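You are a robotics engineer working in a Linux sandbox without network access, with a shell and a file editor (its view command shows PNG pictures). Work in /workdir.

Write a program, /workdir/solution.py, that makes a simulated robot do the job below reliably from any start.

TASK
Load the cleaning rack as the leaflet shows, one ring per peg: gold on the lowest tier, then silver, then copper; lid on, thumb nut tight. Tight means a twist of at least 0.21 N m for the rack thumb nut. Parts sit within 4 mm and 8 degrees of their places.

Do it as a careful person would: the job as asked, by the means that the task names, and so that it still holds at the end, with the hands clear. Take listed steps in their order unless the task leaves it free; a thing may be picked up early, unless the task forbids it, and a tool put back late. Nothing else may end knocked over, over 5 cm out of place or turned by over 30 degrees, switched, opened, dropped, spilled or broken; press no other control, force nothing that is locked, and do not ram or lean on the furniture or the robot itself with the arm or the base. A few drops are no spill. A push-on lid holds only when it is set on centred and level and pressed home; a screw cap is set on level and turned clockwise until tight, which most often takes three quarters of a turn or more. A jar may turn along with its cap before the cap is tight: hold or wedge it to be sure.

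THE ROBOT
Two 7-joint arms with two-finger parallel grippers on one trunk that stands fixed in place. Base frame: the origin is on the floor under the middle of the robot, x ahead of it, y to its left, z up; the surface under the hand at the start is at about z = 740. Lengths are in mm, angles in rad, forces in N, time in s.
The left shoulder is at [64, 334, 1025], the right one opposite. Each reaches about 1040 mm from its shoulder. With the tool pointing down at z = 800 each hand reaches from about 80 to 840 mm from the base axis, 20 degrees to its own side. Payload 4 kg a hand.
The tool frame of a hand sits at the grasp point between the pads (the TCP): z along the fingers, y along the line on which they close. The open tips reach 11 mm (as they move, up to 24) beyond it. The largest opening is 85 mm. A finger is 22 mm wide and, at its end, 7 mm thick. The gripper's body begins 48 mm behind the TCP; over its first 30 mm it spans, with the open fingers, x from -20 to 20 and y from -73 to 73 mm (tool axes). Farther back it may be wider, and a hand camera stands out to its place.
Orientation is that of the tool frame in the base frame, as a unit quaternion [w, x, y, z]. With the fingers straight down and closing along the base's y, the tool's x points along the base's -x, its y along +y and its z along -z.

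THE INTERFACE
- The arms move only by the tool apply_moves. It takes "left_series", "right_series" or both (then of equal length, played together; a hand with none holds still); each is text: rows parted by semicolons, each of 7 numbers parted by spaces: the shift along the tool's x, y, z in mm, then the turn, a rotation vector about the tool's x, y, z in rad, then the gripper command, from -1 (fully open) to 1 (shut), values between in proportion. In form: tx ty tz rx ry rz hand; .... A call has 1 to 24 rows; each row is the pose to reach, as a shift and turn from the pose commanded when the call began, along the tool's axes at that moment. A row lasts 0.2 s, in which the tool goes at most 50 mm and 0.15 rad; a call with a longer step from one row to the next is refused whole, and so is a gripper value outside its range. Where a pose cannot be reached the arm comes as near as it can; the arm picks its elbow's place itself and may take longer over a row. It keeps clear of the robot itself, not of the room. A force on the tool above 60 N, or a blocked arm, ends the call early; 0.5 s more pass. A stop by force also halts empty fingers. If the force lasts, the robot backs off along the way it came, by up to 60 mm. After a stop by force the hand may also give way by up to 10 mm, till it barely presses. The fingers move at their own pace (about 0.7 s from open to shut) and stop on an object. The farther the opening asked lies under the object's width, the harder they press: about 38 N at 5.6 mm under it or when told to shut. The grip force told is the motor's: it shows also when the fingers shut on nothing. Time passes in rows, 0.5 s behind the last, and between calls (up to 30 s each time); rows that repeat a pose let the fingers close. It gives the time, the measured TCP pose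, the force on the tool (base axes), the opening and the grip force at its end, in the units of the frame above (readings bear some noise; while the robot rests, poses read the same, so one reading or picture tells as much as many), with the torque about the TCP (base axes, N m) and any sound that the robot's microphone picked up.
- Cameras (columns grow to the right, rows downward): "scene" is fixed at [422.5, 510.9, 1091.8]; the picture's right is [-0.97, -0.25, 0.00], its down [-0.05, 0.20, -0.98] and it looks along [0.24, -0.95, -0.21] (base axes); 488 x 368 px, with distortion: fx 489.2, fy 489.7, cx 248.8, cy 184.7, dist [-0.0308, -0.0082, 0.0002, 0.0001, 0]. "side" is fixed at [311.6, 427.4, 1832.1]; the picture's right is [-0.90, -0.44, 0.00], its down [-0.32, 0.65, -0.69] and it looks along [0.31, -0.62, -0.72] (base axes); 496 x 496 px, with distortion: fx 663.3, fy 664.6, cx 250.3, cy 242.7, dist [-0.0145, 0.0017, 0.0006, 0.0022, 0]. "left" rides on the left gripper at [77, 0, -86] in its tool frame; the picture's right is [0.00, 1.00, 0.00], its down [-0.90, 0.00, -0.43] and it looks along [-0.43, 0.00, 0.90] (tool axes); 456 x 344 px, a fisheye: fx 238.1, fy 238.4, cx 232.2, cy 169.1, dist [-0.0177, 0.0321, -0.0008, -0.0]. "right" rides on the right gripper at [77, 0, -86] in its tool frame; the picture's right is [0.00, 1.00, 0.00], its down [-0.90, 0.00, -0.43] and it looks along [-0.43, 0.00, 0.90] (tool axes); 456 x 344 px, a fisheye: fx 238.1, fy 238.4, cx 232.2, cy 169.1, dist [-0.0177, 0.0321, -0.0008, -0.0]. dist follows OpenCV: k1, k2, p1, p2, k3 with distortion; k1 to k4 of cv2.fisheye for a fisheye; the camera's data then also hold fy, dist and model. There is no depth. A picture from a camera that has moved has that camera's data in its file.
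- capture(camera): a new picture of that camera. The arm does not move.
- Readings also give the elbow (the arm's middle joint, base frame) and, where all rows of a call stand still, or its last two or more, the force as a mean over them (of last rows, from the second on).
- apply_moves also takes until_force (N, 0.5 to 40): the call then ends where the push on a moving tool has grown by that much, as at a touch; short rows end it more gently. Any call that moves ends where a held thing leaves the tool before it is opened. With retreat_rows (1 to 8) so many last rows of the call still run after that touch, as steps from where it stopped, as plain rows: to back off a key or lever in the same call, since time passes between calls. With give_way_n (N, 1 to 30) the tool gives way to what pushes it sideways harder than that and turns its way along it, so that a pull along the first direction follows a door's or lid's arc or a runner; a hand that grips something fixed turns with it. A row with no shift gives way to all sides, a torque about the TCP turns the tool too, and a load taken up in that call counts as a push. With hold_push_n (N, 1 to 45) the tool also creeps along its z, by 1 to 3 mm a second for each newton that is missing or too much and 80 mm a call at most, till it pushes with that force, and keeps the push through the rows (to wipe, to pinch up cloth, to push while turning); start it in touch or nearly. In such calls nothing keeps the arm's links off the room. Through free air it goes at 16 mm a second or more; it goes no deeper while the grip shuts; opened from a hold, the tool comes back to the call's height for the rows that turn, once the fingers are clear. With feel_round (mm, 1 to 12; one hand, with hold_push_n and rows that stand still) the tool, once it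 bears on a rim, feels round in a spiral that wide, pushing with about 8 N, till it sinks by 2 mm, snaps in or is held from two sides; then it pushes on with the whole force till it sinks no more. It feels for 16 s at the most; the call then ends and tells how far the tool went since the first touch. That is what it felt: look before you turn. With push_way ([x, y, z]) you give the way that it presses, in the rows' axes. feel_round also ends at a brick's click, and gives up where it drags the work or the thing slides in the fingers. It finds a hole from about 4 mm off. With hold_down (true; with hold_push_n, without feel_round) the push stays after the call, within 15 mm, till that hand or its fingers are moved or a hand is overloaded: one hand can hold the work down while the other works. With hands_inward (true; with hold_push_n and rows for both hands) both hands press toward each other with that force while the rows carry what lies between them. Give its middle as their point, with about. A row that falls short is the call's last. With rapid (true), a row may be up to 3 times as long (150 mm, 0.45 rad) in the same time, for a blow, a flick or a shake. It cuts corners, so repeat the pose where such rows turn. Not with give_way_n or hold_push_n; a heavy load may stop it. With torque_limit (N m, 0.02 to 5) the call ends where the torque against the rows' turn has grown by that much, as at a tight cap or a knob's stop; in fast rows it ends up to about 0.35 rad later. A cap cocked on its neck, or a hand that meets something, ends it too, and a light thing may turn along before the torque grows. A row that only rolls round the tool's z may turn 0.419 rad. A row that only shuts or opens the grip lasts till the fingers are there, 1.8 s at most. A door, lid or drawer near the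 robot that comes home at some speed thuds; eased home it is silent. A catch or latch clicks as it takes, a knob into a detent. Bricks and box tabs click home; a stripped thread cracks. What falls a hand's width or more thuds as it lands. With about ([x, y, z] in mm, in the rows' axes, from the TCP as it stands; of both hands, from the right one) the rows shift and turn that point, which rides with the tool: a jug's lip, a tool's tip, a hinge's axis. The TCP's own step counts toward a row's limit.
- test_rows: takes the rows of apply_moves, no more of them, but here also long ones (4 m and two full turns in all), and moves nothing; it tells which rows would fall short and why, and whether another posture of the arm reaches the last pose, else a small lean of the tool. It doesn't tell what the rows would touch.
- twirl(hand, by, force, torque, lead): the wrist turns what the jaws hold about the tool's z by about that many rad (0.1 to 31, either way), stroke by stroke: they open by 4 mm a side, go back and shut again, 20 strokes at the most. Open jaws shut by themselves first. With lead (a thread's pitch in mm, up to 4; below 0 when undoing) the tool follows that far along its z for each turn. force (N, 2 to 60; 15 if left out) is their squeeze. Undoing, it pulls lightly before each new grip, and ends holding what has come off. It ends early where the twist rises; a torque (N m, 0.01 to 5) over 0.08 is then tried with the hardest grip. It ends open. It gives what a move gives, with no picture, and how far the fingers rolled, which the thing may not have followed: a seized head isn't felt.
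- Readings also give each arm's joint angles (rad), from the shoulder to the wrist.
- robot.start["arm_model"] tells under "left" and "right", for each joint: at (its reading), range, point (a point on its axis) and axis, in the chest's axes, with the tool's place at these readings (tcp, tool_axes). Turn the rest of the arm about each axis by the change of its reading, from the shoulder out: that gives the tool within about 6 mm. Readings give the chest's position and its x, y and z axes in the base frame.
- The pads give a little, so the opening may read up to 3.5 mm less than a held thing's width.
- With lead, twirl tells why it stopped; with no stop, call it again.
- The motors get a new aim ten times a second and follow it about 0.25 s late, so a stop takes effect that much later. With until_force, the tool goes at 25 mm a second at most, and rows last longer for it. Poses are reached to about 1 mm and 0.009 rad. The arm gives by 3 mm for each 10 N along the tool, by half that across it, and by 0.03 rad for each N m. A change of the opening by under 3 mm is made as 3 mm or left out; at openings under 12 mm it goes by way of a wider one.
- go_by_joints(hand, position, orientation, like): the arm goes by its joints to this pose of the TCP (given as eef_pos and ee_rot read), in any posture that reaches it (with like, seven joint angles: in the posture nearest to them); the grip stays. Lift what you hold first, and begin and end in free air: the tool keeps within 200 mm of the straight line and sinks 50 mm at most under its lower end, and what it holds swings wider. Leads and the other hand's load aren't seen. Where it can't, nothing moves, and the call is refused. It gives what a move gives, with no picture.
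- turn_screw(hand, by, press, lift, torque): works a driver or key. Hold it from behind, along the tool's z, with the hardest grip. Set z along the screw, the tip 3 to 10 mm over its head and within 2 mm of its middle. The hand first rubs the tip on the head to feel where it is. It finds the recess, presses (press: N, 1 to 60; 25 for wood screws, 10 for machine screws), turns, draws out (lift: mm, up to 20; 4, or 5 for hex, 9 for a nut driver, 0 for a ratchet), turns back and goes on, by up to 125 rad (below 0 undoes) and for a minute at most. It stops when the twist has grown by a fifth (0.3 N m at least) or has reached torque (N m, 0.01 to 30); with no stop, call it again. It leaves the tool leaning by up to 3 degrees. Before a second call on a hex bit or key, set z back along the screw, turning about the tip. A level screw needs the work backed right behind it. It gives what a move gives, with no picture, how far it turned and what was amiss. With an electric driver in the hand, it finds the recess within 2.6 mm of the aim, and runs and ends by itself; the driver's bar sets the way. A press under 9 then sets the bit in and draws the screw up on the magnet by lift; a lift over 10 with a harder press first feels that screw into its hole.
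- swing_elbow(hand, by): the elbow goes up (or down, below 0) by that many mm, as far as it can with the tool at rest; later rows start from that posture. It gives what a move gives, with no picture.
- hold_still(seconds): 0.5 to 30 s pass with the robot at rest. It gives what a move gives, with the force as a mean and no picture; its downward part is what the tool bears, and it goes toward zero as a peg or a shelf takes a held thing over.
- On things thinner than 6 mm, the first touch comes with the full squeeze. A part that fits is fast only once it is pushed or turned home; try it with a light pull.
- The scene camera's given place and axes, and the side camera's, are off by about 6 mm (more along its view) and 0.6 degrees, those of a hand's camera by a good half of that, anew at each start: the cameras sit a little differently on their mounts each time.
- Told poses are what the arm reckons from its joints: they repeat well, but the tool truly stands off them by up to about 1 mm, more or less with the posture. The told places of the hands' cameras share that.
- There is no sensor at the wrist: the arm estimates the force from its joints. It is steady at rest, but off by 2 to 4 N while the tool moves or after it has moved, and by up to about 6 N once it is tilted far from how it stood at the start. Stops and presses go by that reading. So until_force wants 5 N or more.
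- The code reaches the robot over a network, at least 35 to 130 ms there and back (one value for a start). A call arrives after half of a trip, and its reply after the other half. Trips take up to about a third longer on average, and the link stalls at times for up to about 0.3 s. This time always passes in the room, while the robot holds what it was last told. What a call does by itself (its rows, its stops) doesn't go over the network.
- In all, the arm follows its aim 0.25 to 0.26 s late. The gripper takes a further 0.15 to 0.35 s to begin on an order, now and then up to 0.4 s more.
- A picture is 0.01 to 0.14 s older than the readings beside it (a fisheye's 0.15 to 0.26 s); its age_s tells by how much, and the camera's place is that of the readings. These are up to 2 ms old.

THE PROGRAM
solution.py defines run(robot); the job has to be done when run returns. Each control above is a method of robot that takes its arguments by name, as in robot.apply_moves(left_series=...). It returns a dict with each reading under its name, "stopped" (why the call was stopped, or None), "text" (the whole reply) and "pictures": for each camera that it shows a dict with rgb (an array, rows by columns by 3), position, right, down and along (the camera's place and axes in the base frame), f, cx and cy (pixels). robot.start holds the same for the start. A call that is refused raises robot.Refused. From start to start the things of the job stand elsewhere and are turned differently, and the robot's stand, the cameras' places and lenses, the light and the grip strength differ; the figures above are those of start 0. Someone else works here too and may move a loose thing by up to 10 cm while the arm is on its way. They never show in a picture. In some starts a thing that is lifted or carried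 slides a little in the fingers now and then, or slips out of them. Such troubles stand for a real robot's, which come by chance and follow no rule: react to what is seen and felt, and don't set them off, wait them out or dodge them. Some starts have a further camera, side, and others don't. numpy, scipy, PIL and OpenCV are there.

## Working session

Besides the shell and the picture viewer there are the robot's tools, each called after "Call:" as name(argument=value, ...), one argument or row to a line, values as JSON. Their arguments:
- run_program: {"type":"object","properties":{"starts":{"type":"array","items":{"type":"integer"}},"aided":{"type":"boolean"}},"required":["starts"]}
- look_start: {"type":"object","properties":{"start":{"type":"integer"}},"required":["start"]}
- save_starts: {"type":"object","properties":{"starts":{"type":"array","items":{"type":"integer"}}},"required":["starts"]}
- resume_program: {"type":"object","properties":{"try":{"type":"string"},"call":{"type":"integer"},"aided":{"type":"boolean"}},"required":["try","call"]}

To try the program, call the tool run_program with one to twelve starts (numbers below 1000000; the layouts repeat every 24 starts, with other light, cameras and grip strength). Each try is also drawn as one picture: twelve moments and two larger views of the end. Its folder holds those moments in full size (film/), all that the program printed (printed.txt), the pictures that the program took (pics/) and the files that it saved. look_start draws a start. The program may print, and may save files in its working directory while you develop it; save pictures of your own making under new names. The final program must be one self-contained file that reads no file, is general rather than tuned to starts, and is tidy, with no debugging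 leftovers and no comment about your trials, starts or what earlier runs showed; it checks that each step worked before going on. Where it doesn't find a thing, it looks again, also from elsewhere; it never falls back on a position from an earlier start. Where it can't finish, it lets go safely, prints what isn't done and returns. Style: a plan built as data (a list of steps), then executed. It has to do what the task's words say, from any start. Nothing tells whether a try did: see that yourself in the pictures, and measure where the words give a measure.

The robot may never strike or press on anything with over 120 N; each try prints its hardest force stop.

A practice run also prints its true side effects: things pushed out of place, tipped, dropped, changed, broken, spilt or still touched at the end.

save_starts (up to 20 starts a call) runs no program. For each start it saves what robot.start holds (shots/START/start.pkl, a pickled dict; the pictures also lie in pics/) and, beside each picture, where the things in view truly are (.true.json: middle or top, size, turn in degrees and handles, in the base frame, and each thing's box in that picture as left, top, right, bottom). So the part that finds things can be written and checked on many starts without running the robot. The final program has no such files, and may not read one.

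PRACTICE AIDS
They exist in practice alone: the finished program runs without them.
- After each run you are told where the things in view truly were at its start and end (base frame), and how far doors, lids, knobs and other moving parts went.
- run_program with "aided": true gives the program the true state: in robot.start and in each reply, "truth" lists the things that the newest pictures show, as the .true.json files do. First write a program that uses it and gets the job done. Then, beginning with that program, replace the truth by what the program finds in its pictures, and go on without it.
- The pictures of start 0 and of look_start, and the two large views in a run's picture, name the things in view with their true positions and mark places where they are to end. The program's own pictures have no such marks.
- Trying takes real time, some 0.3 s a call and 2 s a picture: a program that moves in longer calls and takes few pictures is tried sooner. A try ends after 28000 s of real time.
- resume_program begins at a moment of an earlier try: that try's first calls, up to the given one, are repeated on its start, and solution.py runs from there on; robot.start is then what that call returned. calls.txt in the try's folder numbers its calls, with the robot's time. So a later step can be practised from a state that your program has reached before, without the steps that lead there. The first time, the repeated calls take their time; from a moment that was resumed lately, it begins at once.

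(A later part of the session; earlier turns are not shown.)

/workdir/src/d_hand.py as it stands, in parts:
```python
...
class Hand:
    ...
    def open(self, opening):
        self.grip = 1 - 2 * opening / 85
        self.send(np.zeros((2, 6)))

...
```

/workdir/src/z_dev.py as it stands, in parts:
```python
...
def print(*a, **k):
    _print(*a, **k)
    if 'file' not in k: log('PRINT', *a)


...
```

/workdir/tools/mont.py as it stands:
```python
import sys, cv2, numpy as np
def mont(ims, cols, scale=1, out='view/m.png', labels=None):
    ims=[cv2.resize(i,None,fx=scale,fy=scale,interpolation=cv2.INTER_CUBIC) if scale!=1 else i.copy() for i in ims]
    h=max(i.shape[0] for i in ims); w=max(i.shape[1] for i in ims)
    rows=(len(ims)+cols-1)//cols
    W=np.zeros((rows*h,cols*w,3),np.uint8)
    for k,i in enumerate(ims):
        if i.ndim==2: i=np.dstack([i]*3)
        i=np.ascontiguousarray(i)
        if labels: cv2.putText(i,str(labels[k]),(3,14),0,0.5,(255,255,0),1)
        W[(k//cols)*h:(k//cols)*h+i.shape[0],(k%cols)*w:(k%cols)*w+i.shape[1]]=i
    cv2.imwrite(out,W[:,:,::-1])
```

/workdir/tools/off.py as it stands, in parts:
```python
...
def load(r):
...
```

Call:
run_program(
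  starts=[4009,4011,4013,4015,4017,4019,4021,4023,4025,4027,4029,4031],
)

```text
start 4009: the program ran to its end; ended at 898 s after 452 calls; force stops 0; side effects: none; picture: runs/047_start4009/film.png
truly, at the start (base frame, mm): cleaning rack stand middle [732.0, -424.0, 807.0], turned -86.0 degrees; peg tier middle [565.0, -580.0, 756.0], turned 45.0 degrees; plain gold ring middle [640.0, -228.0, 760.0], turned -90.0 degrees; plain gold ring middle [695.0, -332.0, 760.0], turned -90.0 degrees; plain gold ring middle [750.0, -280.0, 760.0], turned -90.0 degrees; peg tier middle [705.0, -595.0, 756.0], turned -65.0 degrees; plain silver ring middle [640.0, -280.0, 760.0], turned -90.0 degrees; plain silver ring middle [695.0, -228.0, 760.0], turned -90.0 degrees; plain silver ring middle [750.0, -332.0, 760.0], turned -90.0 degrees; peg tier middle [820.0, -595.0, 756.0], turned -40.0 degrees; plain copper ring middle [640.0, -332.0, 760.0], turned -90.0 degrees; plain copper ring middle [695.0, -280.0, 760.0], turned -90.0 degrees; plain copper ring middle [750.0, -228.0, 760.0], turned -90.0 degrees; rack lid middle [569.0, -430.0, 749.0], turned -94.0 degrees; rack thumb nut middle [832.0, -380.0, 749.0], turned -30.0 degrees; rouge bar middle [585.0, -115.0, 767.0], turned -96.0 degrees
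truly, at the end (base frame, mm): cleaning rack stand middle [729.0, -425.0, 807.0], turned -86.0 degrees; peg tier middle [728.0, -425.0, 829.0], turned -157.0 degrees; plain gold ring middle [710.0, -450.0, 759.0], turned -35.0 degrees; plain gold ring middle [760.0, -429.0, 759.0], turned 80.0 degrees; plain gold ring middle [716.0, -396.0, 759.0], turned -158.0 degrees; peg tier middle [729.0, -424.0, 767.0], turned 83.0 degrees; plain silver ring middle [760.0, -430.0, 790.0], turned 85.0 degrees; plain silver ring middle [710.0, -449.0, 790.0], turned -35.0 degrees; plain silver ring middle [717.0, -395.0, 790.0], turned -110.0 degrees; peg tier middle [729.0, -425.0, 798.0], turned 83.0 degrees; plain copper ring middle [759.0, -430.0, 821.0], turned 37.0 degrees; plain copper ring middle [709.0, -450.0, 821.0], turned -38.0 degrees; plain copper ring middle [716.0, -396.0, 821.0], turned 156.0 degrees; rack lid middle [729.0, -425.0, 853.0], turned -98.0 degrees; rack thumb nut middle [729.0, -425.0, 871.0], turned 9.0 degrees; rouge bar middle [585.0, -115.0, 767.0], turned -96.0 degrees
The rack is loaded and the nut took 0.30 N m.

start 4011: the program ran to its end; ended at 939 s after 476 calls; force stops 0; side effects: none; picture: runs/047_start4011/film.png
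truly, at the start (base frame, mm): cleaning rack stand middle [714.0, -352.0, 807.0], turned -75.0 degrees; peg tier middle [567.0, -548.0, 756.0], turned 100.0 degrees; plain gold ring middle [640.0, -128.0, 760.0], turned -90.0 degrees; plain gold ring middle [695.0, -232.0, 760.0], turned -90.0 degrees; plain gold ring middle [750.0, -180.0, 760.0], turned -90.0 degrees; peg tier middle [705.0, -495.0, 756.0], turned -65.0 degrees; plain silver ring middle [640.0, -180.0, 760.0], turned -90.0 degrees; plain silver ring middle [695.0, -128.0, 760.0], turned -90.0 degrees; plain silver ring middle [750.0, -232.0, 760.0], turned -90.0 degrees; peg tier middle [820.0, -495.0, 756.0], turned -40.0 degrees; plain copper ring middle [640.0, -232.0, 760.0], turned -90.0 degrees; plain copper ring middle [695.0, -180.0, 760.0], turned -90.0 degrees; plain copper ring middle [750.0, -128.0, 760.0], turned -90.0 degrees; rack lid middle [585.0, -341.0, 749.0], turned -96.0 degrees; rack thumb nut middle [575.0, -237.0, 749.0], turned -109.0 degrees; rouge bar middle [585.0, -15.0, 767.0], turned -96.0 degrees
truly, at the end (base frame, mm): cleaning rack stand middle [715.0, -351.0, 807.0], turned -77.0 degrees; peg tier middle [715.0, -351.0, 829.0], turned -36.0 degrees; plain gold ring middle [747.0, -352.0, 759.0], turned 32.0 degrees; plain gold ring middle [697.0, -377.0, 759.0], turned -36.0 degrees; plain gold ring middle [701.0, -322.0, 759.0], turned 160.0 degrees; peg tier middle [715.0, -351.0, 767.0], turned -154.0 degrees; plain silver ring middle [701.0, -323.0, 790.0], turned -152.0 degrees; plain silver ring middle [697.0, -377.0, 790.0], turned -79.0 degrees; plain silver ring middle [747.0, -352.0, 790.0], turned 132.0 degrees; peg tier middle [715.0, -351.0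, 798.0], turned -154.0 degrees; plain copper ring middle [746.0, -354.0, 821.0], turned 35.0 degrees; plain copper ring middle [703.0, -322.0, 821.0], turned 160.0 degrees; plain copper ring middle [696.0, -376.0, 821.0], turned -82.0 degrees; rack lid middle [715.0, -351.0, 853.0], turned -97.0 degrees; rack thumb nut middle [715.0, -351.0, 871.0], turned -152.0 degrees; transformer cover middle [565.0, -670.0, 766.0], turned -90.0 degrees
The rack is loaded and the nut took 0.26 N m.

start 4013: the program ran to its end; ended at 892 s after 453 calls; force stops 0; side effects: none; picture: runs/047_start4013/film.png
truly, at the start (base frame, mm): cleaning rack stand middle [690.0, -449.0, 807.0], turned -8.0 degrees; peg tier middle [567.0, -646.0, 756.0], turned -51.0 degrees; plain gold ring middle [640.0, -228.0, 760.0], turned -90.0 degrees; plain gold ring middle [695.0, -332.0, 760.0], turned -90.0 degrees; plain gold ring middle [750.0, -280.0, 760.0], turned -90.0 degrees; peg tier middle [808.0, -469.0, 756.0], turned -90.0 degrees; plain silver ring middle [640.0, -280.0, 760.0], turned -90.0 degrees; plain silver ring middle [695.0, -228.0, 760.0], turned -90.0 degrees; plain silver ring middle [750.0, -332.0, 760.0], turned -90.0 degrees; peg tier middle [762.0, -648.0, 756.0], turned 20.0 degrees; plain copper ring middle [640.0, -332.0, 760.0], turned -90.0 degrees; plain copper ring middle [695.0, -279.0, 760.0], turned -88.0 degrees; plain copper ring middle [751.0, -229.0, 760.0], turned -87.0 degrees; rack lid middle [570.0, -448.0, 749.0], turned 6.0 degrees; rack thumb nut middle [565.0, -236.0, 749.0], turned 60.0 degrees; rouge bar middle [585.0, -115.0, 767.0], turned -96.0 degrees
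truly, at the end (base frame, mm): cleaning rack stand middle [682.0, -447.0, 807.0], turned -12.0 degrees; peg tier middle [682.0, -447.0, 829.0], turned 77.0 degrees; plain gold ring middle [661.0, -468.0, 759.0], turned -43.0 degrees; plain gold ring middle [675.0, -417.0, 759.0], turned -168.0 degrees; plain gold ring middle [713.0, -455.0, 759.0], turned 75.0 degrees; peg tier middle [683.0, -447.0, 767.0], turned -165.0 degrees; plain silver ring middle [714.0, -453.0, 790.0], turned 31.0 degrees; plain silver ring middle [672.0, -416.0, 790.0], turned 150.0 degrees; plain silver ring middle [661.0, -470.0, 790.0], turned 2.0 degrees; peg tier middle [682.0, -447.0, 798.0], turned -42.0 degrees; plain copper ring middle [673.0, -417.0, 821.0], turned -164.0 degrees; plain copper ring middle [662.0, -469.0, 821.0], turned -88.0 degrees; plain copper ring middle [712.0, -455.0, 821.0], turned 34.0 degrees; rack lid middle [682.0, -447.0, 853.0], turned 15.0 degrees; rack thumb nut middle [682.0, -447.0, 871.0], turned 10.0 degrees; rouge bar middle [585.0, -115.0, 767.0], turned -96.0 degrees
The rack is loaded and the nut took 0.30 N m.

start 4015: the program ran to its end; ended at 945 s after 473 calls; force stops 0; side effects: none; picture: runs/047_start4015/film.png
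truly, at the start (base frame, mm): cleaning rack stand middle [676.0, -356.0, 807.0], turned -100.0 degrees; peg tier middle [556.0, -538.0, 756.0], turned -142.0 degrees; plain gold ring middle [640.0, -128.0, 760.0], turned -90.0 degrees; plain gold ring middle [695.0, -232.0, 760.0], turned -90.0 degrees; plain gold ring middle [749.0, -180.0, 760.0], turned -121.0 degrees; peg tier middle [692.0, -487.0, 756.0], turned -72.0 degrees; plain silver ring middle [640.0, -180.0, 760.0], turned -90.0 degrees; plain silver ring middle [695.0, -128.0, 760.0], turned -90.0 degrees; plain silver ring middle [750.0, -232.0, 760.0], turned -90.0 degrees; peg tier middle [820.0, -495.0, 756.0], turned -40.0 degrees; plain copper ring middle [640.0, -232.0, 760.0], turned -90.0 degrees; plain copper ring middle [695.0, -180.0, 760.0], turned -90.0 degrees; plain copper ring middle [750.0, -130.0, 760.0], turned -99.0 degrees; rack lid middle [539.0, -341.0, 749.0], turned 19.0 degrees; rack thumb nut middle [841.0, -263.0, 749.0], turned -113.0 degrees; rouge bar middle [585.0, -15.0, 767.0], turned -96.0 degrees
truly, at the end (base frame, mm): cleaning rack stand middle [676.0, -353.0, 807.0], turned -107.0 degrees; peg tier middle [676.0, -353.0, 829.0], turned 79.0 degrees; plain gold ring middle [656.0, -377.0, 759.0], turned -88.0 degrees; plain gold ring middle [666.0, -323.0, 759.0], turned -161.0 degrees; plain gold ring middle [707.0, -357.0, 759.0], turned 48.0 degrees; peg tier middle [676.0, -352.0, 767.0], turned -160.0 degrees; plain silver ring middle [666.0, -323.0, 790.0], turned -160.0 degrees; plain silver ring middle [656.0, -376.0, 790.0], turned -39.0 degrees; plain silver ring middle [707.0, -357.0, 790.0], turned 83.0 degrees; peg tier middle [676.0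, -352.0, 798.0], turned -160.0 degrees; plain copper ring middle [708.0, -358.0, 821.0], turned 79.0 degrees; plain copper ring middle [666.0, -323.0, 821.0], turned 155.0 degrees; plain copper ring middle [656.0, -375.0, 821.0], turned -98.0 degrees; rack lid middle [676.0, -353.0, 853.0], turned 17.0 degrees; rack thumb nut middle [676.0, -353.0, 871.0], turned -141.0 degrees; transformer cover middle [565.0, -670.0, 766.0], turned -90.0 degrees
The rack is loaded and the nut took 0.28 N m.

start 4017: the program ran to its end; ended at 977 s after 496 calls; force stops 0; side effects: none; picture: runs/047_start4017/film.png
truly, at the start (base frame, mm): cleaning rack stand middle [757.0, -442.0, 807.0], turned 154.0 degrees; peg tier middle [561.0, -591.0, 756.0], turned -94.0 degrees; plain gold ring middle [640.0, -228.0, 760.0], turned -90.0 degrees; plain gold ring middle [695.0, -332.0, 760.0], turned -90.0 degrees; plain gold ring middle [750.0, -280.0, 760.0], turned -90.0 degrees; peg tier middle [690.0, -603.0, 756.0], turned -69.0 degrees; plain silver ring middle [640.0, -280.0, 760.0], turned -90.0 degrees; plain silver ring middle [695.0, -228.0, 760.0], turned -90.0 degrees; plain silver ring middle [750.0, -332.0, 760.0], turned -90.0 degrees; peg tier middle [820.0, -595.0, 756.0], turned -40.0 degrees; plain copper ring middle [640.0, -332.0, 760.0], turned -90.0 degrees; plain copper ring middle [695.0, -280.0, 760.0], turned -90.0 degrees; plain copper ring middle [750.0, -228.0, 760.0], turned -90.0 degrees; rack lid middle [564.0, -417.0, 749.0], turned -10.0 degrees; rack thumb nut middle [550.0, -308.0, 749.0], turned -71.0 degrees; rouge bar middle [585.0, -115.0, 767.0], turned -96.0 degrees
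truly, at the end (base frame, mm): cleaning rack stand middle [735.0, -439.0, 807.0], turned 153.0 degrees; peg tier middle [735.0, -439.0, 829.0], turned -165.0 degrees; plain gold ring middle [714.0, -462.0, 759.0], turned -38.0 degrees; plain gold ring middle [725.0, -410.0, 759.0], turned -165.0 degrees; plain gold ring middle [766.0, -445.0, 759.0], turned 80.0 degrees; peg tier middle [735.0, -439.0, 798.0], turned -164.0 degrees; plain silver ring middle [727.0, -409.0, 790.0], turned -161.0 degrees; plain silver ring middle [713.0, -461.0, 790.0], turned -37.0 degrees; plain silver ring middle [766.0, -445.0, 790.0], turned 80.0 degrees; peg tier middle [735.0, -439.0, 767.0], turned -161.0 degrees; plain copper ring middle [728.0, -410.0, 821.0], turned 147.0 degrees; plain copper ring middle [713.0, -461.0, 821.0], turned -45.0 degrees; plain copper ring middle [766.0, -448.0, 821.0], turned 31.0 degrees; rack lid middle [735.0, -439.0, 853.0], turned 15.0 degrees; rack thumb nut middle [735.0, -439.0, 871.0], turned -112.0 degrees; rouge bar middle [585.0, -115.0, 767.0], turned -96.0 degrees
camera calibrated: not yet (the tier is not where it was)
The rack is loaded and the nut took 0.30 N m.

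start 4019: the program ran to its end; ended at 874 s after 452 calls; force stops 0; side effects: none; picture: runs/047_start4019/film.png
truly, at the start (base frame, mm): cleaning rack stand middle [705.0, -390.0, 807.0], turned -85.0 degrees; peg tier middle [545.0, -495.0, 756.0], turned 130.0 degrees; plain gold ring middle [640.0, -178.0, 760.0], turned -90.0 degrees; plain gold ring middle [695.0, -282.0, 760.0], turned -90.0 degrees; plain gold ring middle [750.0, -230.0, 760.0], turned -90.0 degrees; peg tier middle [691.0, -529.0, 756.0], turned -73.0 degrees; plain silver ring middle [640.0, -230.0, 760.0], turned -90.0 degrees; plain silver ring middle [695.0, -178.0, 760.0], turned -90.0 degrees; plain silver ring middle [750.0, -282.0, 760.0], turned -90.0 degrees; peg tier middle [820.0, -545.0, 756.0], turned -40.0 degrees; plain copper ring middle [640.0, -282.0, 760.0], turned -90.0 degrees; plain copper ring middle [695.0, -230.0, 760.0], turned -90.0 degrees; plain copper ring middle [750.0, -178.0, 760.0], turned -90.0 degrees; rack lid middle [553.0, -334.0, 749.0], turned 64.0 degrees; rack thumb nut middle [831.0, -375.0, 749.0], turned -70.0 degrees; transformer cover middle [565.0, -720.0, 766.0], turned -90.0 degrees
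truly, at the end (base frame, mm): cleaning rack stand middle [707.0, -389.0, 807.0], turned -85.0 degrees; peg tier middle [707.0, -389.0, 798.0], turned 82.0 degrees; plain gold ring middle [739.0, -393.0, 759.0], turned 85.0 degrees; plain gold ring middle [696.0, -361.0, 759.0], turned -158.0 degrees; plain gold ring middle [688.0, -412.0, 759.0], turned -36.0 degrees; peg tier middle [707.0, -389.0, 767.0], turned -158.0 degrees; plain silver ring middle [696.0, -360.0, 790.0], turned 153.0 degrees; plain silver ring middle [688.0, -414.0, 790.0], turned -38.0 degrees; plain silver ring middle [739.0, -393.0, 790.0], turned 127.0 degrees; peg tier middle [707.0, -389.0, 829.0], turned -159.0 degrees; plain copper ring middle [688.0, -414.0, 821.0], turned -39.0 degrees; plain copper ring middle [739.0, -393.0, 821.0], turned 82.0 degrees; plain copper ring middle [697.0, -361.0, 821.0], turned 158.0 degrees; rack lid middle [707.0, -389.0, 853.0], turned 80.0 degrees; rack thumb nut middle [707.0, -389.0, 871.0], turned -31.0 degrees; rouge bar middle [585.0, -65.0, 767.0], turned -96.0 degrees
The rack is loaded and the nut took 0.36 N m.

start 4021: the program ran to its end; ended at 1007 s after 533 calls; force stops 0; side effects: none; picture: runs/047_start4021/film.png
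truly, at the start (base frame, mm): cleaning rack stand middle [685.0, -404.0, 807.0], turned 157.0 degrees; peg tier middle [571.0, -584.0, 756.0], turned 18.0 degrees; plain gold ring middle [640.0, -178.0, 760.0], turned -90.0 degrees; plain gold ring middle [695.0, -282.0, 760.0], turned -90.0 degrees; plain gold ring middle [750.0, -230.0, 760.0], turned -90.0 degrees; peg tier middle [705.0, -545.0, 756.0], turned -65.0 degrees; plain silver ring middle [640.0, -230.0, 760.0], turned -90.0 degrees; plain silver ring middle [696.0, -177.0, 760.0], turned -93.0 degrees; plain silver ring middle [750.0, -282.0, 760.0], turned -90.0 degrees; peg tier middle [829.0, -559.0, 756.0], turned 3.0 degrees; plain copper ring middle [640.0, -282.0, 760.0], turned -90.0 degrees; plain copper ring middle [695.0, -230.0, 760.0], turned -90.0 degrees; plain copper ring middle [750.0, -178.0, 760.0], turned -90.0 degrees; rack lid middle [544.0, -221.0, 749.0], turned -165.0 degrees; rack thumb nut middle [808.0, -421.0, 749.0], turned -111.0 degrees; transformer cover middle [565.0, -720.0, 766.0], turned -90.0 degrees
truly, at the end (base frame, mm): cleaning rack stand middle [679.0, -400.0, 807.0], turned 155.0 degrees; peg tier middle [679.0, -401.0, 798.0], turned -42.0 degrees; plain gold ring middle [669.0, -372.0, 759.0], turned 152.0 degrees; plain gold ring middle [659.0, -425.0, 759.0], turned -43.0 degrees; plain gold ring middle [711.0, -406.0, 759.0], turned 77.0 degrees; peg tier middle [679.0, -401.0, 767.0], turned -160.0 degrees; plain silver ring middle [670.0, -371.0, 790.0], turned -162.0 degrees; plain silver ring middle [710.0, -407.0, 790.0], turned 80.0 degrees; plain silver ring middle [659.0, -424.0, 790.0], turned -39.0 degrees; peg tier middle [679.0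, -401.0, 829.0], turned -162.0 degrees; plain copper ring middle [711.0, -407.0, 821.0], turned 77.0 degrees; plain copper ring middle [670.0, -372.0, 821.0], turned 154.0 degrees; plain copper ring middle [658.0, -424.0, 821.0], turned -85.0 degrees; rack lid middle [679.0, -401.0, 853.0], turned -162.0 degrees; rack thumb nut middle [679.0, -400.0, 871.0], turned 147.0 degrees; rouge bar middle [585.0, -65.0, 767.0], turned -96.0 degrees
tier 3 on the rod: not yet (the tier is not where it was)
The rack is loaded and the nut took 0.33 N m.

start 4023: the program ran to its end; ended at 893 s after 460 calls; force stops 0; side effects: none; picture: runs/047_start4023/film.png
truly, at the start (base frame, mm): cleaning rack stand middle [743.0, -402.0, 807.0], turned -65.0 degrees; peg tier middle [558.0, -532.0, 756.0], turned 14.0 degrees; plain gold ring middle [640.0, -178.0, 760.0], turned -90.0 degrees; plain gold ring middle [695.0, -282.0, 760.0], turned -86.0 degrees; plain gold ring middle [750.0, -230.0, 760.0], turned -90.0 degrees; peg tier middle [690.0, -552.0, 756.0], turned -73.0 degrees; plain silver ring middle [640.0, -230.0, 760.0], turned -90.0 degrees; plain silver ring middle [695.0, -178.0, 760.0], turned -90.0 degrees; plain silver ring middle [750.0, -282.0, 760.0], turned -90.0 degrees; peg tier middle [820.0, -545.0, 756.0], turned -40.0 degrees; plain copper ring middle [640.0, -282.0, 760.0], turned -90.0 degrees; plain copper ring middle [695.0, -230.0, 760.0], turned -90.0 degrees; plain copper ring middle [749.0, -178.0, 760.0], turned -95.0 degrees; rack lid middle [558.0, -380.0, 749.0], turned 156.0 degrees; rack thumb nut middle [528.0, -172.0, 749.0], turned 179.0 degrees; rouge bar middle [585.0, -65.0, 767.0], turned -96.0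 degrees
truly, at the end (base frame, mm): cleaning rack stand middle [741.0, -404.0, 807.0], turned -66.0 degrees; peg tier middle [741.0, -404.0, 829.0], turned -38.0 degrees; plain gold ring middle [730.0, -376.0, 759.0], turned -154.0 degrees; plain gold ring middle [773.0, -408.0, 759.0], turned 83.0 degrees; plain gold ring middle [723.0, -429.0, 759.0], turned -37.0 degrees; peg tier middle [741.0, -405.0, 767.0], turned -157.0 degrees; plain silver ring middle [722.0, -428.0, 790.0], turned -33.0 degrees; plain silver ring middle [772.0, -409.0, 790.0], turned 83.0 degrees; plain silver ring middle [729.0, -375.0, 790.0], turned -157.0 degrees; peg tier middle [741.0, -404.0, 798.0], turned 82.0 degrees; plain copper ring middle [772.0, -408.0, 821.0], turned 34.0 degrees; plain copper ring middle [730.0, -375.0, 821.0], turned 157.0 degrees; plain copper ring middle [722.0, -429.0, 821.0], turned -96.0 degrees; rack lid middle [741.0, -404.0, 853.0], turned 141.0 degrees; rack thumb nut middle [741.0, -404.0, 871.0], turned 130.0 degrees; rouge bar middle [585.0, -65.0, 767.0], turned -96.0 degrees
The rack is loaded and the nut took 0.35 N m.

start 4025: the program ran to its end; ended at 961 s after 498 calls; force stops 0; side effects: none; picture: runs/047_start4025/film.png
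truly, at the start (base frame, mm): cleaning rack stand middle [693.0, -359.0, 807.0], turned 176.0 degrees; peg tier middle [672.0, -528.0, 756.0], turned -98.0 degrees; plain gold ring middle [640.0, -128.0, 760.0], turned -90.0 degrees; plain gold ring middle [695.0, -232.0, 760.0], turned -90.0 degrees; plain gold ring middle [750.0, -180.0, 760.0], turned -90.0 degrees; peg tier middle [819.0, -354.0, 756.0], turned 83.0 degrees; plain silver ring middle [640.0, -180.0, 760.0], turned -90.0 degrees; plain silver ring middle [695.0, -127.0, 760.0], turned -93.0 degrees; plain silver ring middle [750.0, -232.0, 760.0], turned -90.0 degrees; peg tier middle [805.0, -534.0, 756.0], turned -52.0 degrees; plain copper ring middle [640.0, -232.0, 760.0], turned -90.0 degrees; plain copper ring middle [695.0, -180.0, 760.0], turned -90.0 degrees; plain copper ring middle [750.0, -128.0, 760.0], turned -90.0 degrees; rack lid middle [568.0, -351.0, 749.0], turned -178.0 degrees; rack thumb nut middle [559.0, -203.0, 749.0], turned -97.0 degrees; rouge bar middle [585.0, -15.0, 767.0], turned -96.0 degrees
truly, at the end (base frame, mm): cleaning rack stand middle [701.0, -362.0, 807.0], turned 156.0 degrees; peg tier middle [701.0, -363.0, 767.0], turned -172.0 degrees; plain gold ring middle [731.0, -374.0, 759.0], turned 72.0 degrees; plain gold ring middle [677.0, -381.0, 759.0], turned -55.0 degrees; plain gold ring middle [697.0, -332.0, 759.0], turned 142.0 degrees; peg tier middle [701.0, -363.0, 798.0], turned -173.0 degrees; plain silver ring middle [697.0, -332.0, 790.0], turned 138.0 degrees; plain silver ring middle [730.0, -375.0, 790.0], turned -25.0 degrees; plain silver ring middle [677.0, -382.0, 790.0], turned -52.0 degrees; peg tier middle [701.0, -362.0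, 829.0], turned -169.0 degrees; plain copper ring middle [696.0, -332.0, 821.0], turned 146.0 degrees; plain copper ring middle [731.0, -372.0, 821.0], turned 27.0 degrees; plain copper ring middle [678.0, -383.0, 821.0], turned -137.0 degrees; rack lid middle [701.0, -362.0, 853.0], turned -169.0 degrees; rack thumb nut middle [701.0, -362.0, 871.0], turned -156.0 degrees; transformer cover middle [565.0, -670.0, 766.0], turned -90.0 degrees
tier 2 on the rod: not yet (the tier is not where it was)
copper ring 3 on its peg: not yet (no copper ring can be taken)
The rack is loaded and the nut took 0.33 N m.

start 4027: the program ran to its end; ended at 907 s after 451 calls; force stops 0; side effects: none; picture: runs/047_start4027/film.png
truly, at the start (base frame, mm): cleaning rack stand middle [741.0, -376.0, 807.0], turned -146.0 degrees; peg tier middle [572.0, -550.0, 756.0], turned 101.0 degrees; plain gold ring middle [640.0, -178.0, 760.0], turned -90.0 degrees; plain gold ring middle [695.0, -282.0, 760.0], turned -90.0 degrees; plain gold ring middle [750.0, -230.0, 760.0], turned -90.0 degrees; peg tier middle [702.0, -530.0, 756.0], turned -74.0 degrees; plain silver ring middle [640.0, -230.0, 760.0], turned -90.0 degrees; plain silver ring middle [695.0, -178.0, 760.0], turned -90.0 degrees; plain silver ring middle [750.0, -282.0, 760.0], turned -90.0 degrees; peg tier middle [820.0, -545.0, 756.0], turned -40.0 degrees; plain copper ring middle [640.0, -283.0, 760.0], turned -68.0 degrees; plain copper ring middle [695.0, -230.0, 760.0], turned -90.0 degrees; plain copper ring middle [750.0, -178.0, 760.0], turned -90.0 degrees; rack lid middle [564.0, -411.0, 749.0], turned 40.0 degrees; rack thumb nut middle [841.0, -240.0, 749.0], turned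 -119.0 degrees; rouge bar middle [585.0, -65.0, 767.0], turned -96.0 degrees
truly, at the end (base frame, mm): cleaning rack stand middle [739.0, -376.0, 807.0], turned -146.0 degrees; peg tier middle [739.0, -376.0, 829.0], turned -35.0 degrees; plain gold ring middle [726.0, -348.0, 759.0], turned -151.0 degrees; plain gold ring middle [771.0, -377.0, 759.0], turned 83.0 degrees; plain gold ring middle [722.0, -402.0, 759.0], turned -35.0 degrees; peg tier middle [739.0, -376.0, 767.0], turned -153.0 degrees; plain silver ring middle [771.0, -379.0, 790.0], turned 37.0 degrees; plain silver ring middle [722.0, -401.0, 790.0], turned -34.0 degrees; plain silver ring middle [726.0, -348.0, 790.0], turned -109.0 degrees; peg tier middle [739.0, -376.0, 798.0], turned 86.0 degrees; plain copper ring middle [771.0, -378.0, 821.0], turned 61.0 degrees; plain copper ring middle [727.0, -348.0, 821.0], turned 160.0 degrees; plain copper ring middle [721.0, -401.0, 821.0], turned -82.0 degrees; rack lid middle [739.0, -376.0, 853.0], turned 26.0 degrees; rack thumb nut middle [739.0, -376.0, 871.0], turned -156.0 degrees; rouge bar middle [585.0, -65.0, 767.0], turned -96.0 degrees
The rack is loaded and the nut took 0.30 N m.

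start 4029: the program ran to its end; ended at 931 s after 482 calls; force stops 0; side effects: none; picture: runs/047_start4029/film.png
truly, at the start (base frame, mm): cleaning rack stand middle [763.0, -345.0, 807.0], turned -150.0 degrees; peg tier middle [583.0, -482.0, 756.0], turned 0.0 degrees; plain gold ring middle [639.0, -128.0, 760.0], turned -86.0 degrees; plain gold ring middle [695.0, -232.0, 760.0], turned -90.0 degrees; plain gold ring middle [750.0, -180.0, 760.0], turned -90.0 degrees; peg tier middle [705.0, -495.0, 756.0], turned -65.0 degrees; plain silver ring middle [640.0, -180.0, 760.0], turned -90.0 degrees; plain silver ring middle [695.0, -128.0, 760.0], turned -90.0 degrees; plain silver ring middle [750.0, -232.0, 760.0], turned -90.0 degrees; peg tier middle [820.0, -495.0, 756.0], turned -40.0 degrees; plain copper ring middle [640.0, -232.0, 760.0], turned -90.0 degrees; plain copper ring middle [695.0, -180.0, 760.0], turned -90.0 degrees; plain copper ring middle [750.0, -128.0, 760.0], turned -90.0 degrees; rack lid middle [532.0, -122.0, 749.0], turned -170.0 degrees; rack thumb nut middle [651.0, -307.0, 749.0], turned -121.0 degrees; transformer cover middle [565.0, -670.0, 766.0], turned -90.0 degrees
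truly, at the end (base frame, mm): cleaning rack stand middle [743.0, -342.0, 807.0], turned -152.0 degrees; peg tier middle [743.0, -342.0, 798.0], turned -155.0 degrees; plain gold ring middle [729.0, -314.0, 759.0], turned 162.0 degrees; plain gold ring middle [727.0, -368.0, 759.0], turned -38.0 degrees; plain gold ring middle [775.0, -342.0, 759.0], turned 41.0 degrees; peg tier middle [743.0, -343.0, 829.0], turned -155.0 degrees; plain silver ring middle [726.0, -367.0, 790.0], turned -33.0 degrees; plain silver ring middle [775.0, -344.0, 790.0], turned 39.0 degrees; plain silver ring middle [731.0, -313.0, 790.0], turned -152.0 degrees; peg tier middle [743.0, -342.0, 767.0], turned -153.0 degrees; plain copper ring middle [730.0, -315.0, 821.0], turned 159.0 degrees; plain copper ring middle [775.0, -344.0, 821.0], turned 39.0 degrees; plain copper ring middle [725.0, -369.0, 821.0], turned -80.0 degrees; rack lid middle [744.0, -342.0, 853.0], turned 146.0 degrees; rack thumb nut middle [743.0, -342.0, 871.0], turned -147.0 degrees; transformer cover middle [565.0, -670.0, 766.0], turned -90.0 degrees
tier 2 on the rod: not yet (the tier is not where it was)
The rack is loaded and the nut took 0.26 N m.

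start 4031: the program ran to its end; ended at 914 s after 461 calls; force stops 0; side effects: none; picture: runs/047_start4031/film.png
truly, at the start (base frame, mm): cleaning rack stand middle [775.0, -344.0, 807.0], turned -90.0 degrees; peg tier middle [552.0, -505.0, 756.0], turned 139.0 degrees; plain gold ring middle [640.0, -128.0, 760.0], turned -90.0 degrees; plain gold ring middle [695.0, -232.0, 760.0], turned -90.0 degrees; plain gold ring middle [751.0, -181.0, 760.0], turned -89.0 degrees; peg tier middle [699.0, -497.0, 756.0], turned -67.0 degrees; plain silver ring middle [639.0, -180.0, 760.0], turned -89.0 degrees; plain silver ring middle [695.0, -128.0, 760.0], turned -90.0 degrees; plain silver ring middle [750.0, -232.0, 760.0], turned -90.0 degrees; peg tier middle [820.0, -495.0, 756.0], turned -40.0 degrees; plain copper ring middle [641.0, -233.0, 760.0], turned -92.0 degrees; plain copper ring middle [695.0, -180.0, 760.0], turned -90.0 degrees; plain copper ring middle [750.0, -128.0, 760.0], turned -90.0 degrees; rack lid middle [653.0, -348.0, 749.0], turned -77.0 degrees; rack thumb nut middle [577.0, -248.0, 749.0], turned -73.0 degrees; rouge bar middle [585.0, -15.0, 767.0], turned -96.0 degrees
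truly, at the end (base frame, mm): cleaning rack stand middle [746.0, -344.0, 807.0], turned -92.0 degrees; peg tier middle [746.0, -344.0, 829.0], turned -31.0 degrees; plain gold ring middle [731.0, -316.0, 759.0], turned 162.0 degrees; plain gold ring middle [730.0, -370.0, 759.0], turned -34.0 degrees; plain gold ring middle [777.0, -344.0, 759.0], turned 42.0 degrees; peg tier middle [745.0, -344.0, 798.0], turned 89.0 degrees; plain silver ring middle [729.0, -371.0, 790.0], turned -78.0 degrees; plain silver ring middle [731.0, -316.0, 790.0], turned 163.0 degrees; plain silver ring middle [777.0, -345.0, 790.0], turned 87.0 degrees; peg tier middle [746.0, -343.0, 767.0], turned -153.0 degrees; plain copper ring middle [778.0, -345.0, 821.0], turned 42.0 degrees; plain copper ring middle [729.0, -369.0, 821.0], turned -75.0 degrees; plain copper ring middle [730.0, -315.0, 821.0], turned 163.0 degrees; rack lid middle [746.0, -344.0, 853.0], turned -92.0 degrees; rack thumb nut middle [746.0, -344.0, 871.0], turned -112.0 degrees; transformer cover middle [565.0, -670.0, 766.0], turned -90.0 degrees
The rack is loaded and the nut took 0.32 N m.
```

```bash
cd /workdir; python3 - <<'E'
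from PIL import Image, ImageDraw
import glob
rs=sorted(glob.glob('runs/047_*'))
im=Image.open(rs[0]+'/film.png'); print(im.size)
fs=sorted(glob.glob(rs[0]+'/film/*')); print(fs[-3:], Image.open(fs[-1]).size)
E
cat runs/047_start4025/calls.txt | awk '{print $1,$2,$4}' | grep -n go_by | tr '\n' ';'; ls runs/047_start4025/pics | wc -l; ls runs/047_start4025/pics | tail -4
```

```text
(1280, 1000)
['runs/047_start4009/film/09_637s.png', 'runs/047_start4009/film/10_841s.png', 'runs/047_start4009/film/11_898s.png'] (640, 400)
3:3 12.8 go_by_joints;123:123 249.8 go_by_joints;149:149 293.3 go_by_joints;235:235 455.6 go_by_joints;334:334 637.0 go_by_joints;240
461_right.json
461_right.png
548_right.json
548_right.png
```

View /workdir/runs/047_start4025/film.png

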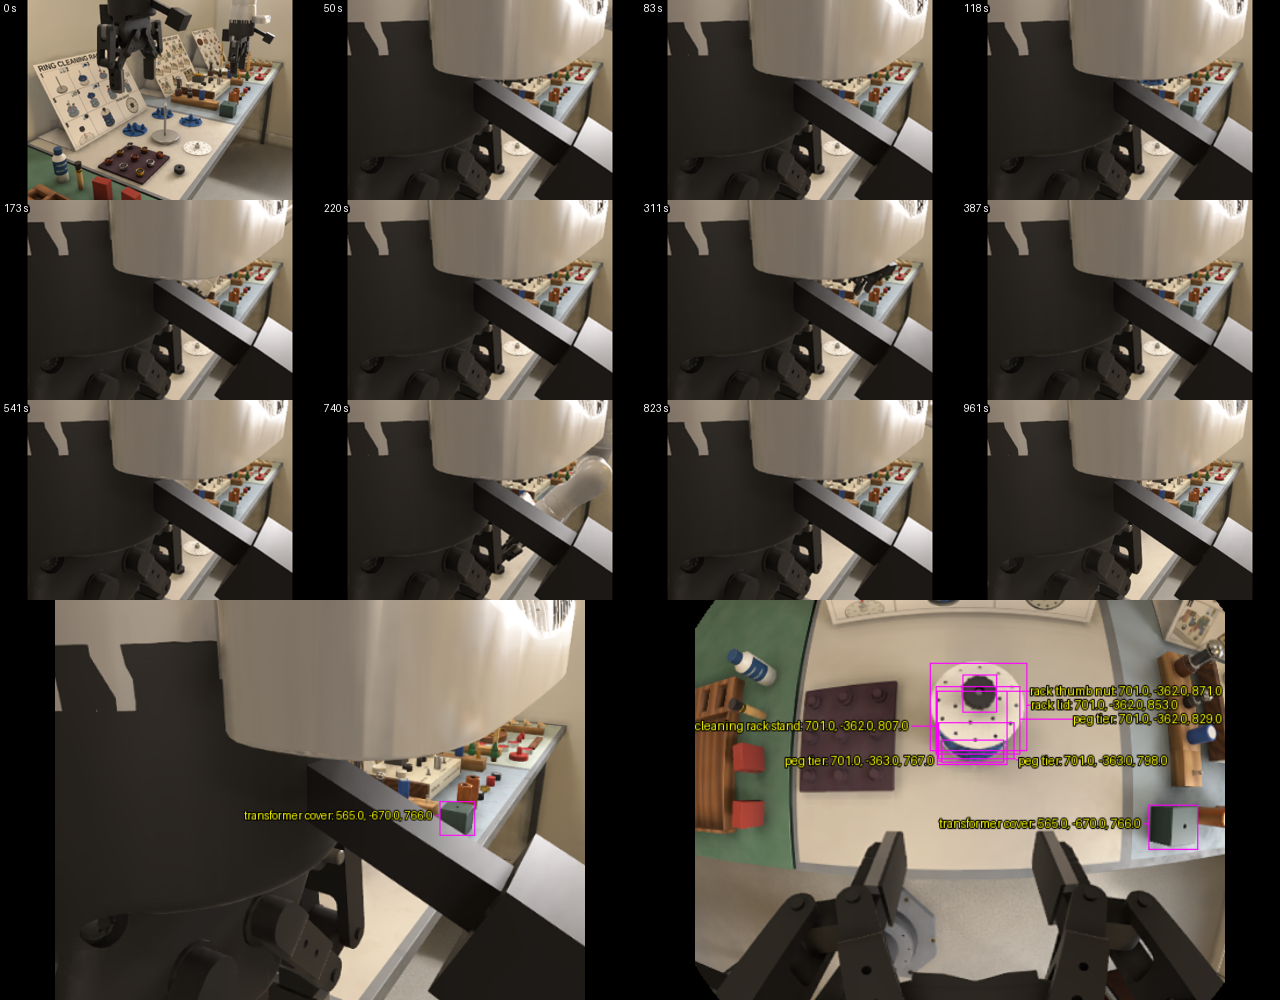

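```bash
cd /workdir; python3 - <<'E'
import json,glob,pickle,numpy as np
np.set_printoptions(precision=2,suppress=True,linewidth=200)
for d in sorted(glob.glob('runs/047_*'))+sorted(glob.glob('runs/044_*')):
    j=json.load(open(d+'/pics/000_scene.json')); l=json.load(open(d+'/pics/000_left.json'))
    print(d[9:],np.array(j['position']).round(),np.array(j['along']),'left cam',np.array(l['position']).round())
E
ls runs/047_start4025/pics | grep png | tr '\n' ' '
```

```text
start4009 [ 181. -959. 1214.] [ 0.57  0.69 -0.44] left cam [ 466.  -29. 1174.]
start4011 [ 160. -897. 1175.] [ 0.58  0.71 -0.4 ] left cam [ 466.   26. 1172.]
start4013 [  257. -1065.  1208.] [ 0.47  0.76 -0.45] left cam [ 462.  -82. 1084.]
start4015 [  268. -1018.  1197.] [ 0.44  0.8  -0.41] left cam [ 299.   18. 1099.]
start4017 [  262. -1068.  1090.] [ 0.49  0.83 -0.27] left cam [ 458.  -94. 1079.]
start4019 [ 463.  466. 1267.] [ 0.23 -0.88 -0.41] left cam [ 298.   15. 1069.]
start4021 [ 394.  474. 1152.] [ 0.28 -0.92 -0.29] left cam [ 298.  -14. 1133.]
start4023 [  221. -1369.  1166.] [ 0.39  0.89 -0.25] left cam [ 468.   -5. 1178.]
start4025 [ 279.  371. 1185.] [ 0.46 -0.82 -0.35] left cam [ 465.   11. 1150.]
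start4027 [ 378.  521. 1047.] [ 0.33 -0.93 -0.16] left cam [ 300.   22. 1101.]
start4029 [ 392.  521. 1166.] [ 0.31 -0.89 -0.32] left cam [ 298.   39. 1111.]
start4031 [  434. -1071.  1180.] [ 0.27  0.88 -0.38] left cam [ 300.  -23. 1136.]
start3000 [  492. -1088.  1264.] [ 0.21  0.84 -0.49] left cam [ 300.    3. 1093.]
start3002 [ 106. -850. 1236.] [ 0.58  0.68 -0.44] left cam [ 298.   17. 1096.]
start3004 [ 412.  446. 1261.] [ 0.27 -0.86 -0.42] left cam [ 299.   -5. 1110.]
start3006 [ 104.  181. 1134.] [ 0.64 -0.71 -0.29] left cam [ 461.  -73. 1139.]
start3008 [  394. -1020.  1128.] [ 0.34  0.89 -0.31] left cam [ 467.  -21. 1160.]
start3010 [ 374.  387. 1072.] [ 0.35 -0.91 -0.22] left cam [ 462.  -66. 1163.]
start3012 [ 317.  462. 1116.] [ 0.42 -0.88 -0.24] left cam [ 300.   -3. 1101.]
start3014 [ 173.  822. 1250.] [ 0.46 -0.84 -0.27] left cam [ 424.  508. 1176.]
start3016 [ 228.  399. 1059.] [ 0.49 -0.85 -0.18] left cam [ 297.  -28. 1077.]
start3018 [  262. -1082.  1102.] [ 0.48  0.83 -0.28] left cam [ 380.  -66. 1178.]
start3020 [  195. -1063.  1152.] [ 0.53  0.77 -0.34] left cam [ 299.  -14. 1104.]
start3022 [  72.  715. 1330.] [ 0.62 -0.71 -0.35] left cam [ 424.  505. 1167.]
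000_left.png 000_right.png 000_scene.png 000_side.png 006_right.png 008_right.png 011_right.png 013_right.png 015_right.png 018_right.png 021_right.png 027_right.png 032_right.png 037_right.png 042_right.png 045_right.png 048_right.png 050_right.png 053_right.png 055_right.png 058_right.png 060_right.png 065_right.png 068_right.png 073_right.png 080_right.png 082_right.png 091_right.png 093_right.png 097_right.png 104_right.png 108_right.png 114_right.png 116_right.png 120_right.png 127_right.png 131_right.png 136_right.png 141_right.png 153_right.png 155_right.png 158_right.png 165_right.png 169_right.png 174_right.png 176_right.png 182_right.png 184_right.png 186_right.png 188_right.png 190_right.png 192_right.png 195_right.png 197_right.png 199_right.png 202_right.png 209_right.png 211_right.png 219_right.png 221_right.png 224_right.png 231_right.png 234_right.png 240_right.png 242_right.png 245_right.png 252_right.png 255_right.png 260_right.png 265_right.png 275_right.png 278_right.png 281_right.png 287_right.png 291_right.png 296_right.png 298_right.png 301_right.png 308_right.png 310_right.png 313_right.png 318_right.png 320_right.png 324_right.png 330_right.png 333_right.png 338_right.png 340_right.png 344_right.png 350_right.png 353_right.png 359_right.png 363_right.png 373_right.png 375_right.png 381_right.png 383_right.png 385_right.png 387_right.png 389_right.png 391_right.png 393_right.png 395_right.png 397_right.png 401_right.png 407_right.png 410_right.png 415_right.png 417_right.png 421_right.png 427_right.png 429_right.png 437_right.png 439_right.png 442_right.png 449_right.png 451_right.png 454_right.png 461_right.png 548_right.png 
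```

```bash
cd /workdir; python3 - <<'E'
import sys; sys.path.insert(0,'tools')
from mont import mont
import numpy as np
from PIL import Image
ns=[338,340,344,350,353,359,363,373,375,395,397,401]
mont([np.array(Image.open(f'runs/047_start4025/pics/{n:03d}_right.png').convert('RGB')) for n in ns],4,1.0,'view/m.png',[str(n) for n in ns])
E
```

```text
(no output)
```

View /workdir/view/m.png

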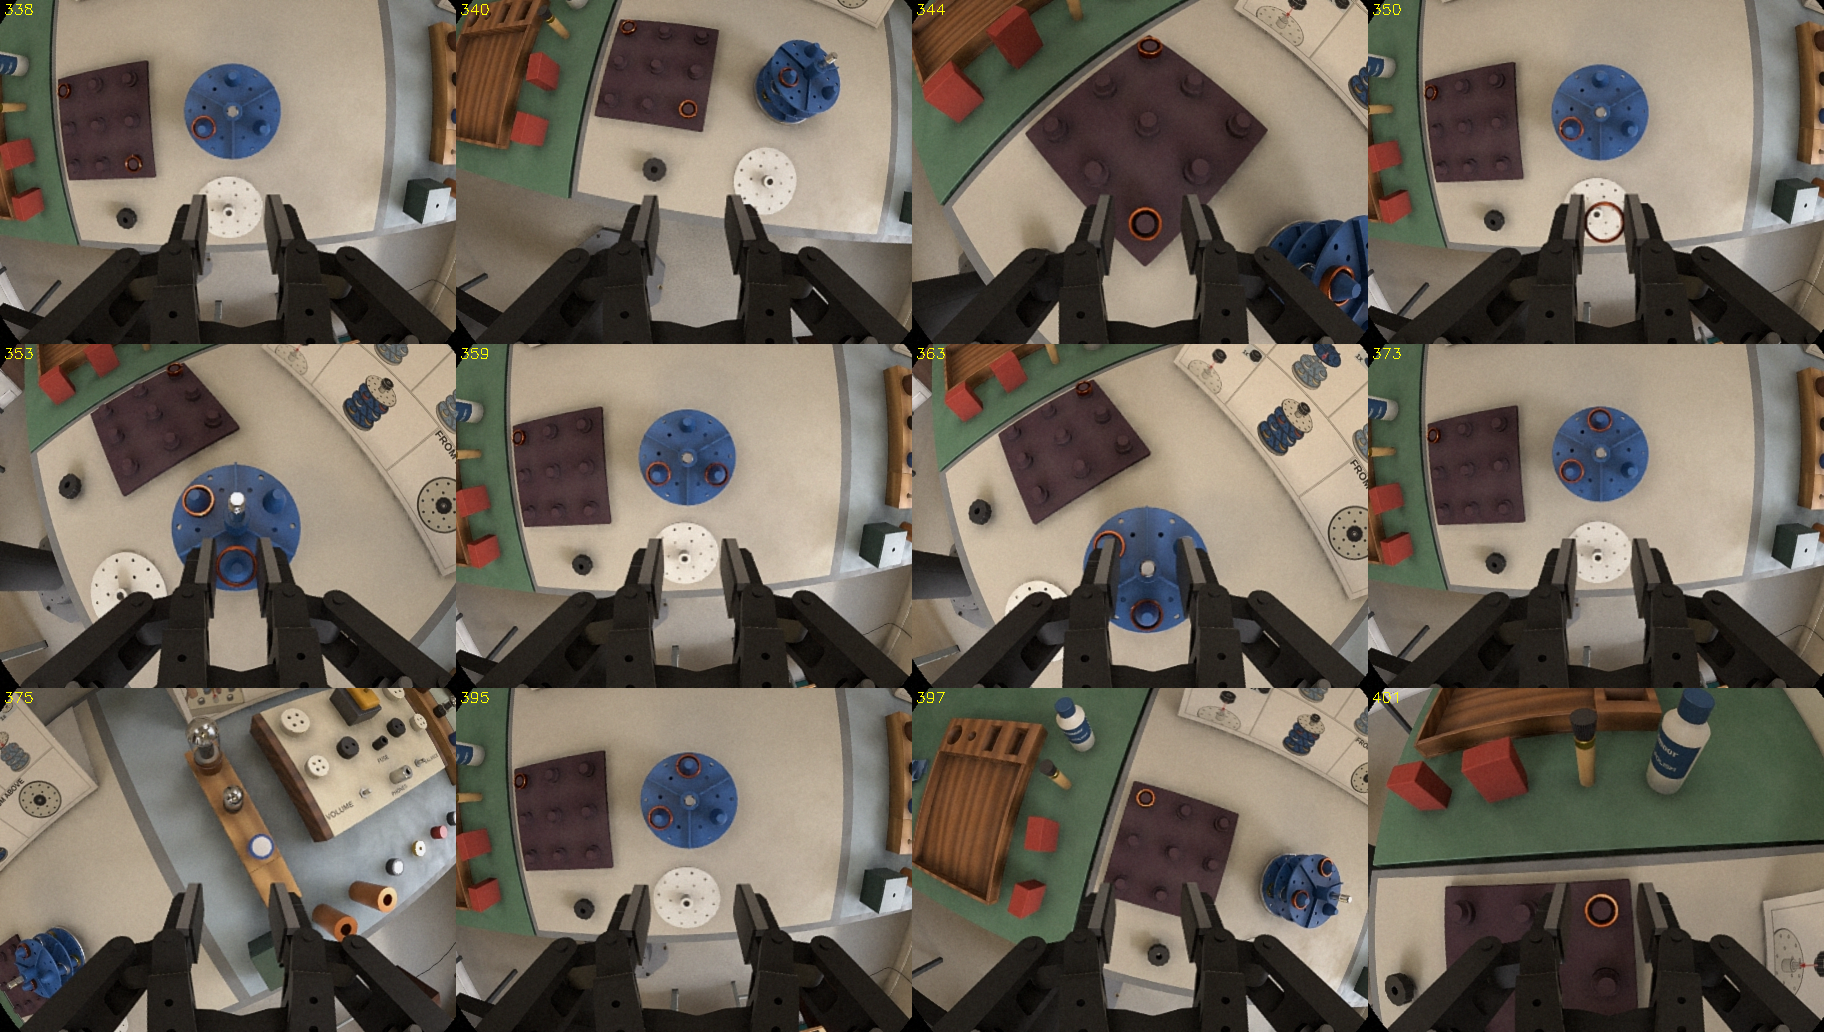

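```bash
cd /workdir; python3 - <<'E'
import glob,re
for f in sorted(glob.glob('runs/0[34][0-9]_*/out.txt')):
    if int(f.split('/')[1][:3])<33: continue
    L=open(f).read().split('\n')
    for i,l in enumerate(L):
        m=re.search(r'pinpoint (\w+) (\w+)\[\s*(\S+)\s+(\S+)\s+(\S+?)\s*\] (\S+)',l)
        if m and ' e[' not in l:
            n=2 if 'sight' in L[i-2] and 'sight' in L[i-1] else 1
            y=float(m[4])
            if n==2 or y<-640 or y>-90: print(f.split('/')[1],m[1],m[2],m[3],m[4],m[6],'DESCENDED' if n==2 else '',end=' | ')
print()
# false candidates in surveys
import collections
for f in sorted(glob.glob('runs/04[4-6]_*/out.txt')+glob.glob('runs/037_*/out.txt')):
    out=[]
    for l in open(f):
        if 'survey rack' in l:
            out+=[(k,int(x),int(y),float(s)) for k,x,y,s in re.findall(r'\((\w+), (\d+), (-\d+), ([\d.]+)\)',l) if k not in('tier','lid') and (int(y)<-620 or int(y)>-100)]
    if out: print(f.split('/')[1],sorted(out,key=lambda o:-o[3])[:4])
E
```

```text
033_start2 False gold 751.3 -178.6 0.52 DESCENDED | 034_start2 False silver 741.8 -738.9 0.47  | 034_start2 False gold 761.4 -718.9 0.29  | 034_start2 False silver 697.1 -754.7 0.29  | 034_start2 False silver 711.3 -746.6 0.27  | 034_start2 False gold 764.8 -713.3 0.41 DESCENDED | 034_start2 False silver 734.2 -741.2 0.36  | 034_start2 False silver 697.4 -742.4 0.31  | 034_start2 False gold 762.8 -718.1 0.24  | 034_start2 False silver 704.7 -756.2 0.32  | 034_start2 False silver 734.2 -749.4 0.46  | 034_start2 False copper 761.2 -717.5 0.29  | 034_start2 False silver 694.5 -750.2 0.28  | 034_start2 False silver 711.4 -751.8 0.25  | 034_start2 False copper 765.2 -718.3 0.24  | 037_start1008 False nut 565.2 -275.6 1.04 DESCENDED | 037_start1011 False nut 571.3 -238.9 1.00 DESCENDED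 | 037_start1012 False tier 688.7 -444.7 1.70 DESCENDED | 037_start1016 False lid 541.4 -263.2 1.54 DESCENDED | 042_start2 False silver 696.8 -753.7 0.30  | 042_start2 False silver 710.2 -746.1 0.28  | 042_start2 False copper 763.2 -716.5 0.23  | 042_start2 False silver 735.6 -741.8 0.42  | 042_start2 False copper 768.3 -715.5 0.38  | 043_start2022 False copper 745.4 -283.8 0.22 DESCENDED | 043_start2022 False silver 756.5 -45.5 0.24  | 043_start2022 False silver 848.3 -24.4 0.41  | 043_start2022 False silver 781.5 -40.4 0.25  | 043_start2030 False tier 822.9 -503.4 1.31 DESCENDED | 044_start3004 False silver 742.1 -736.7 0.44  | 044_start3004 False copper 770. -714.2 0.36  | 044_start3004 False silver 791.8 -29.7 0.27  | 044_start3004 False copper 762.9 -717.1 0.26  | 044_start3004 False silver 711.7 -746. 0.32  | 044_start3004 False gold 768. -714.1 0.35  | 044_start3004 False gold 764.5 -718. 0.23  | 044_start3004 False silver 705.2 -755.2 0.37  | 044_start3004 False silver 745.6 -737.1 0.50  | 044_start3004 False silver 699.7 -231.9 0.24 DESCENDED | 044_start3004 False gold 768.4 -715.3 0.47  | 044_start3004 False silver 710.8 -748.8 0.33  | 044_start3004 False copper 763.2 -711.4 0.23 DESCENDED | 044_start3006 False lid 582.5 -386.3 1.59 DESCENDED | 044_start3018 False tier 705.9 -591.9 1.27 DESCENDED | 045_start3004 False gold 627. -330.9 1.00 DESCENDED | 
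037_start1008 [('nut', 818, -62, 0.3)]
037_start1012 [('silver', 742, -734, 0.6)]
037_start1016 [('nut', 847, -733, 0.3)]
044_start3004 [('silver', 734, -739, 0.6), ('silver', 733, -747, 0.6), ('silver', 745, -737, 0.5), ('gold', 768, -715, 0.5)]
044_start3018 [('nut', 551, -746, 0.2)]
045_start3004 [('silver', 742, -735, 0.5), ('nut', 844, -734, 0.3)]
```

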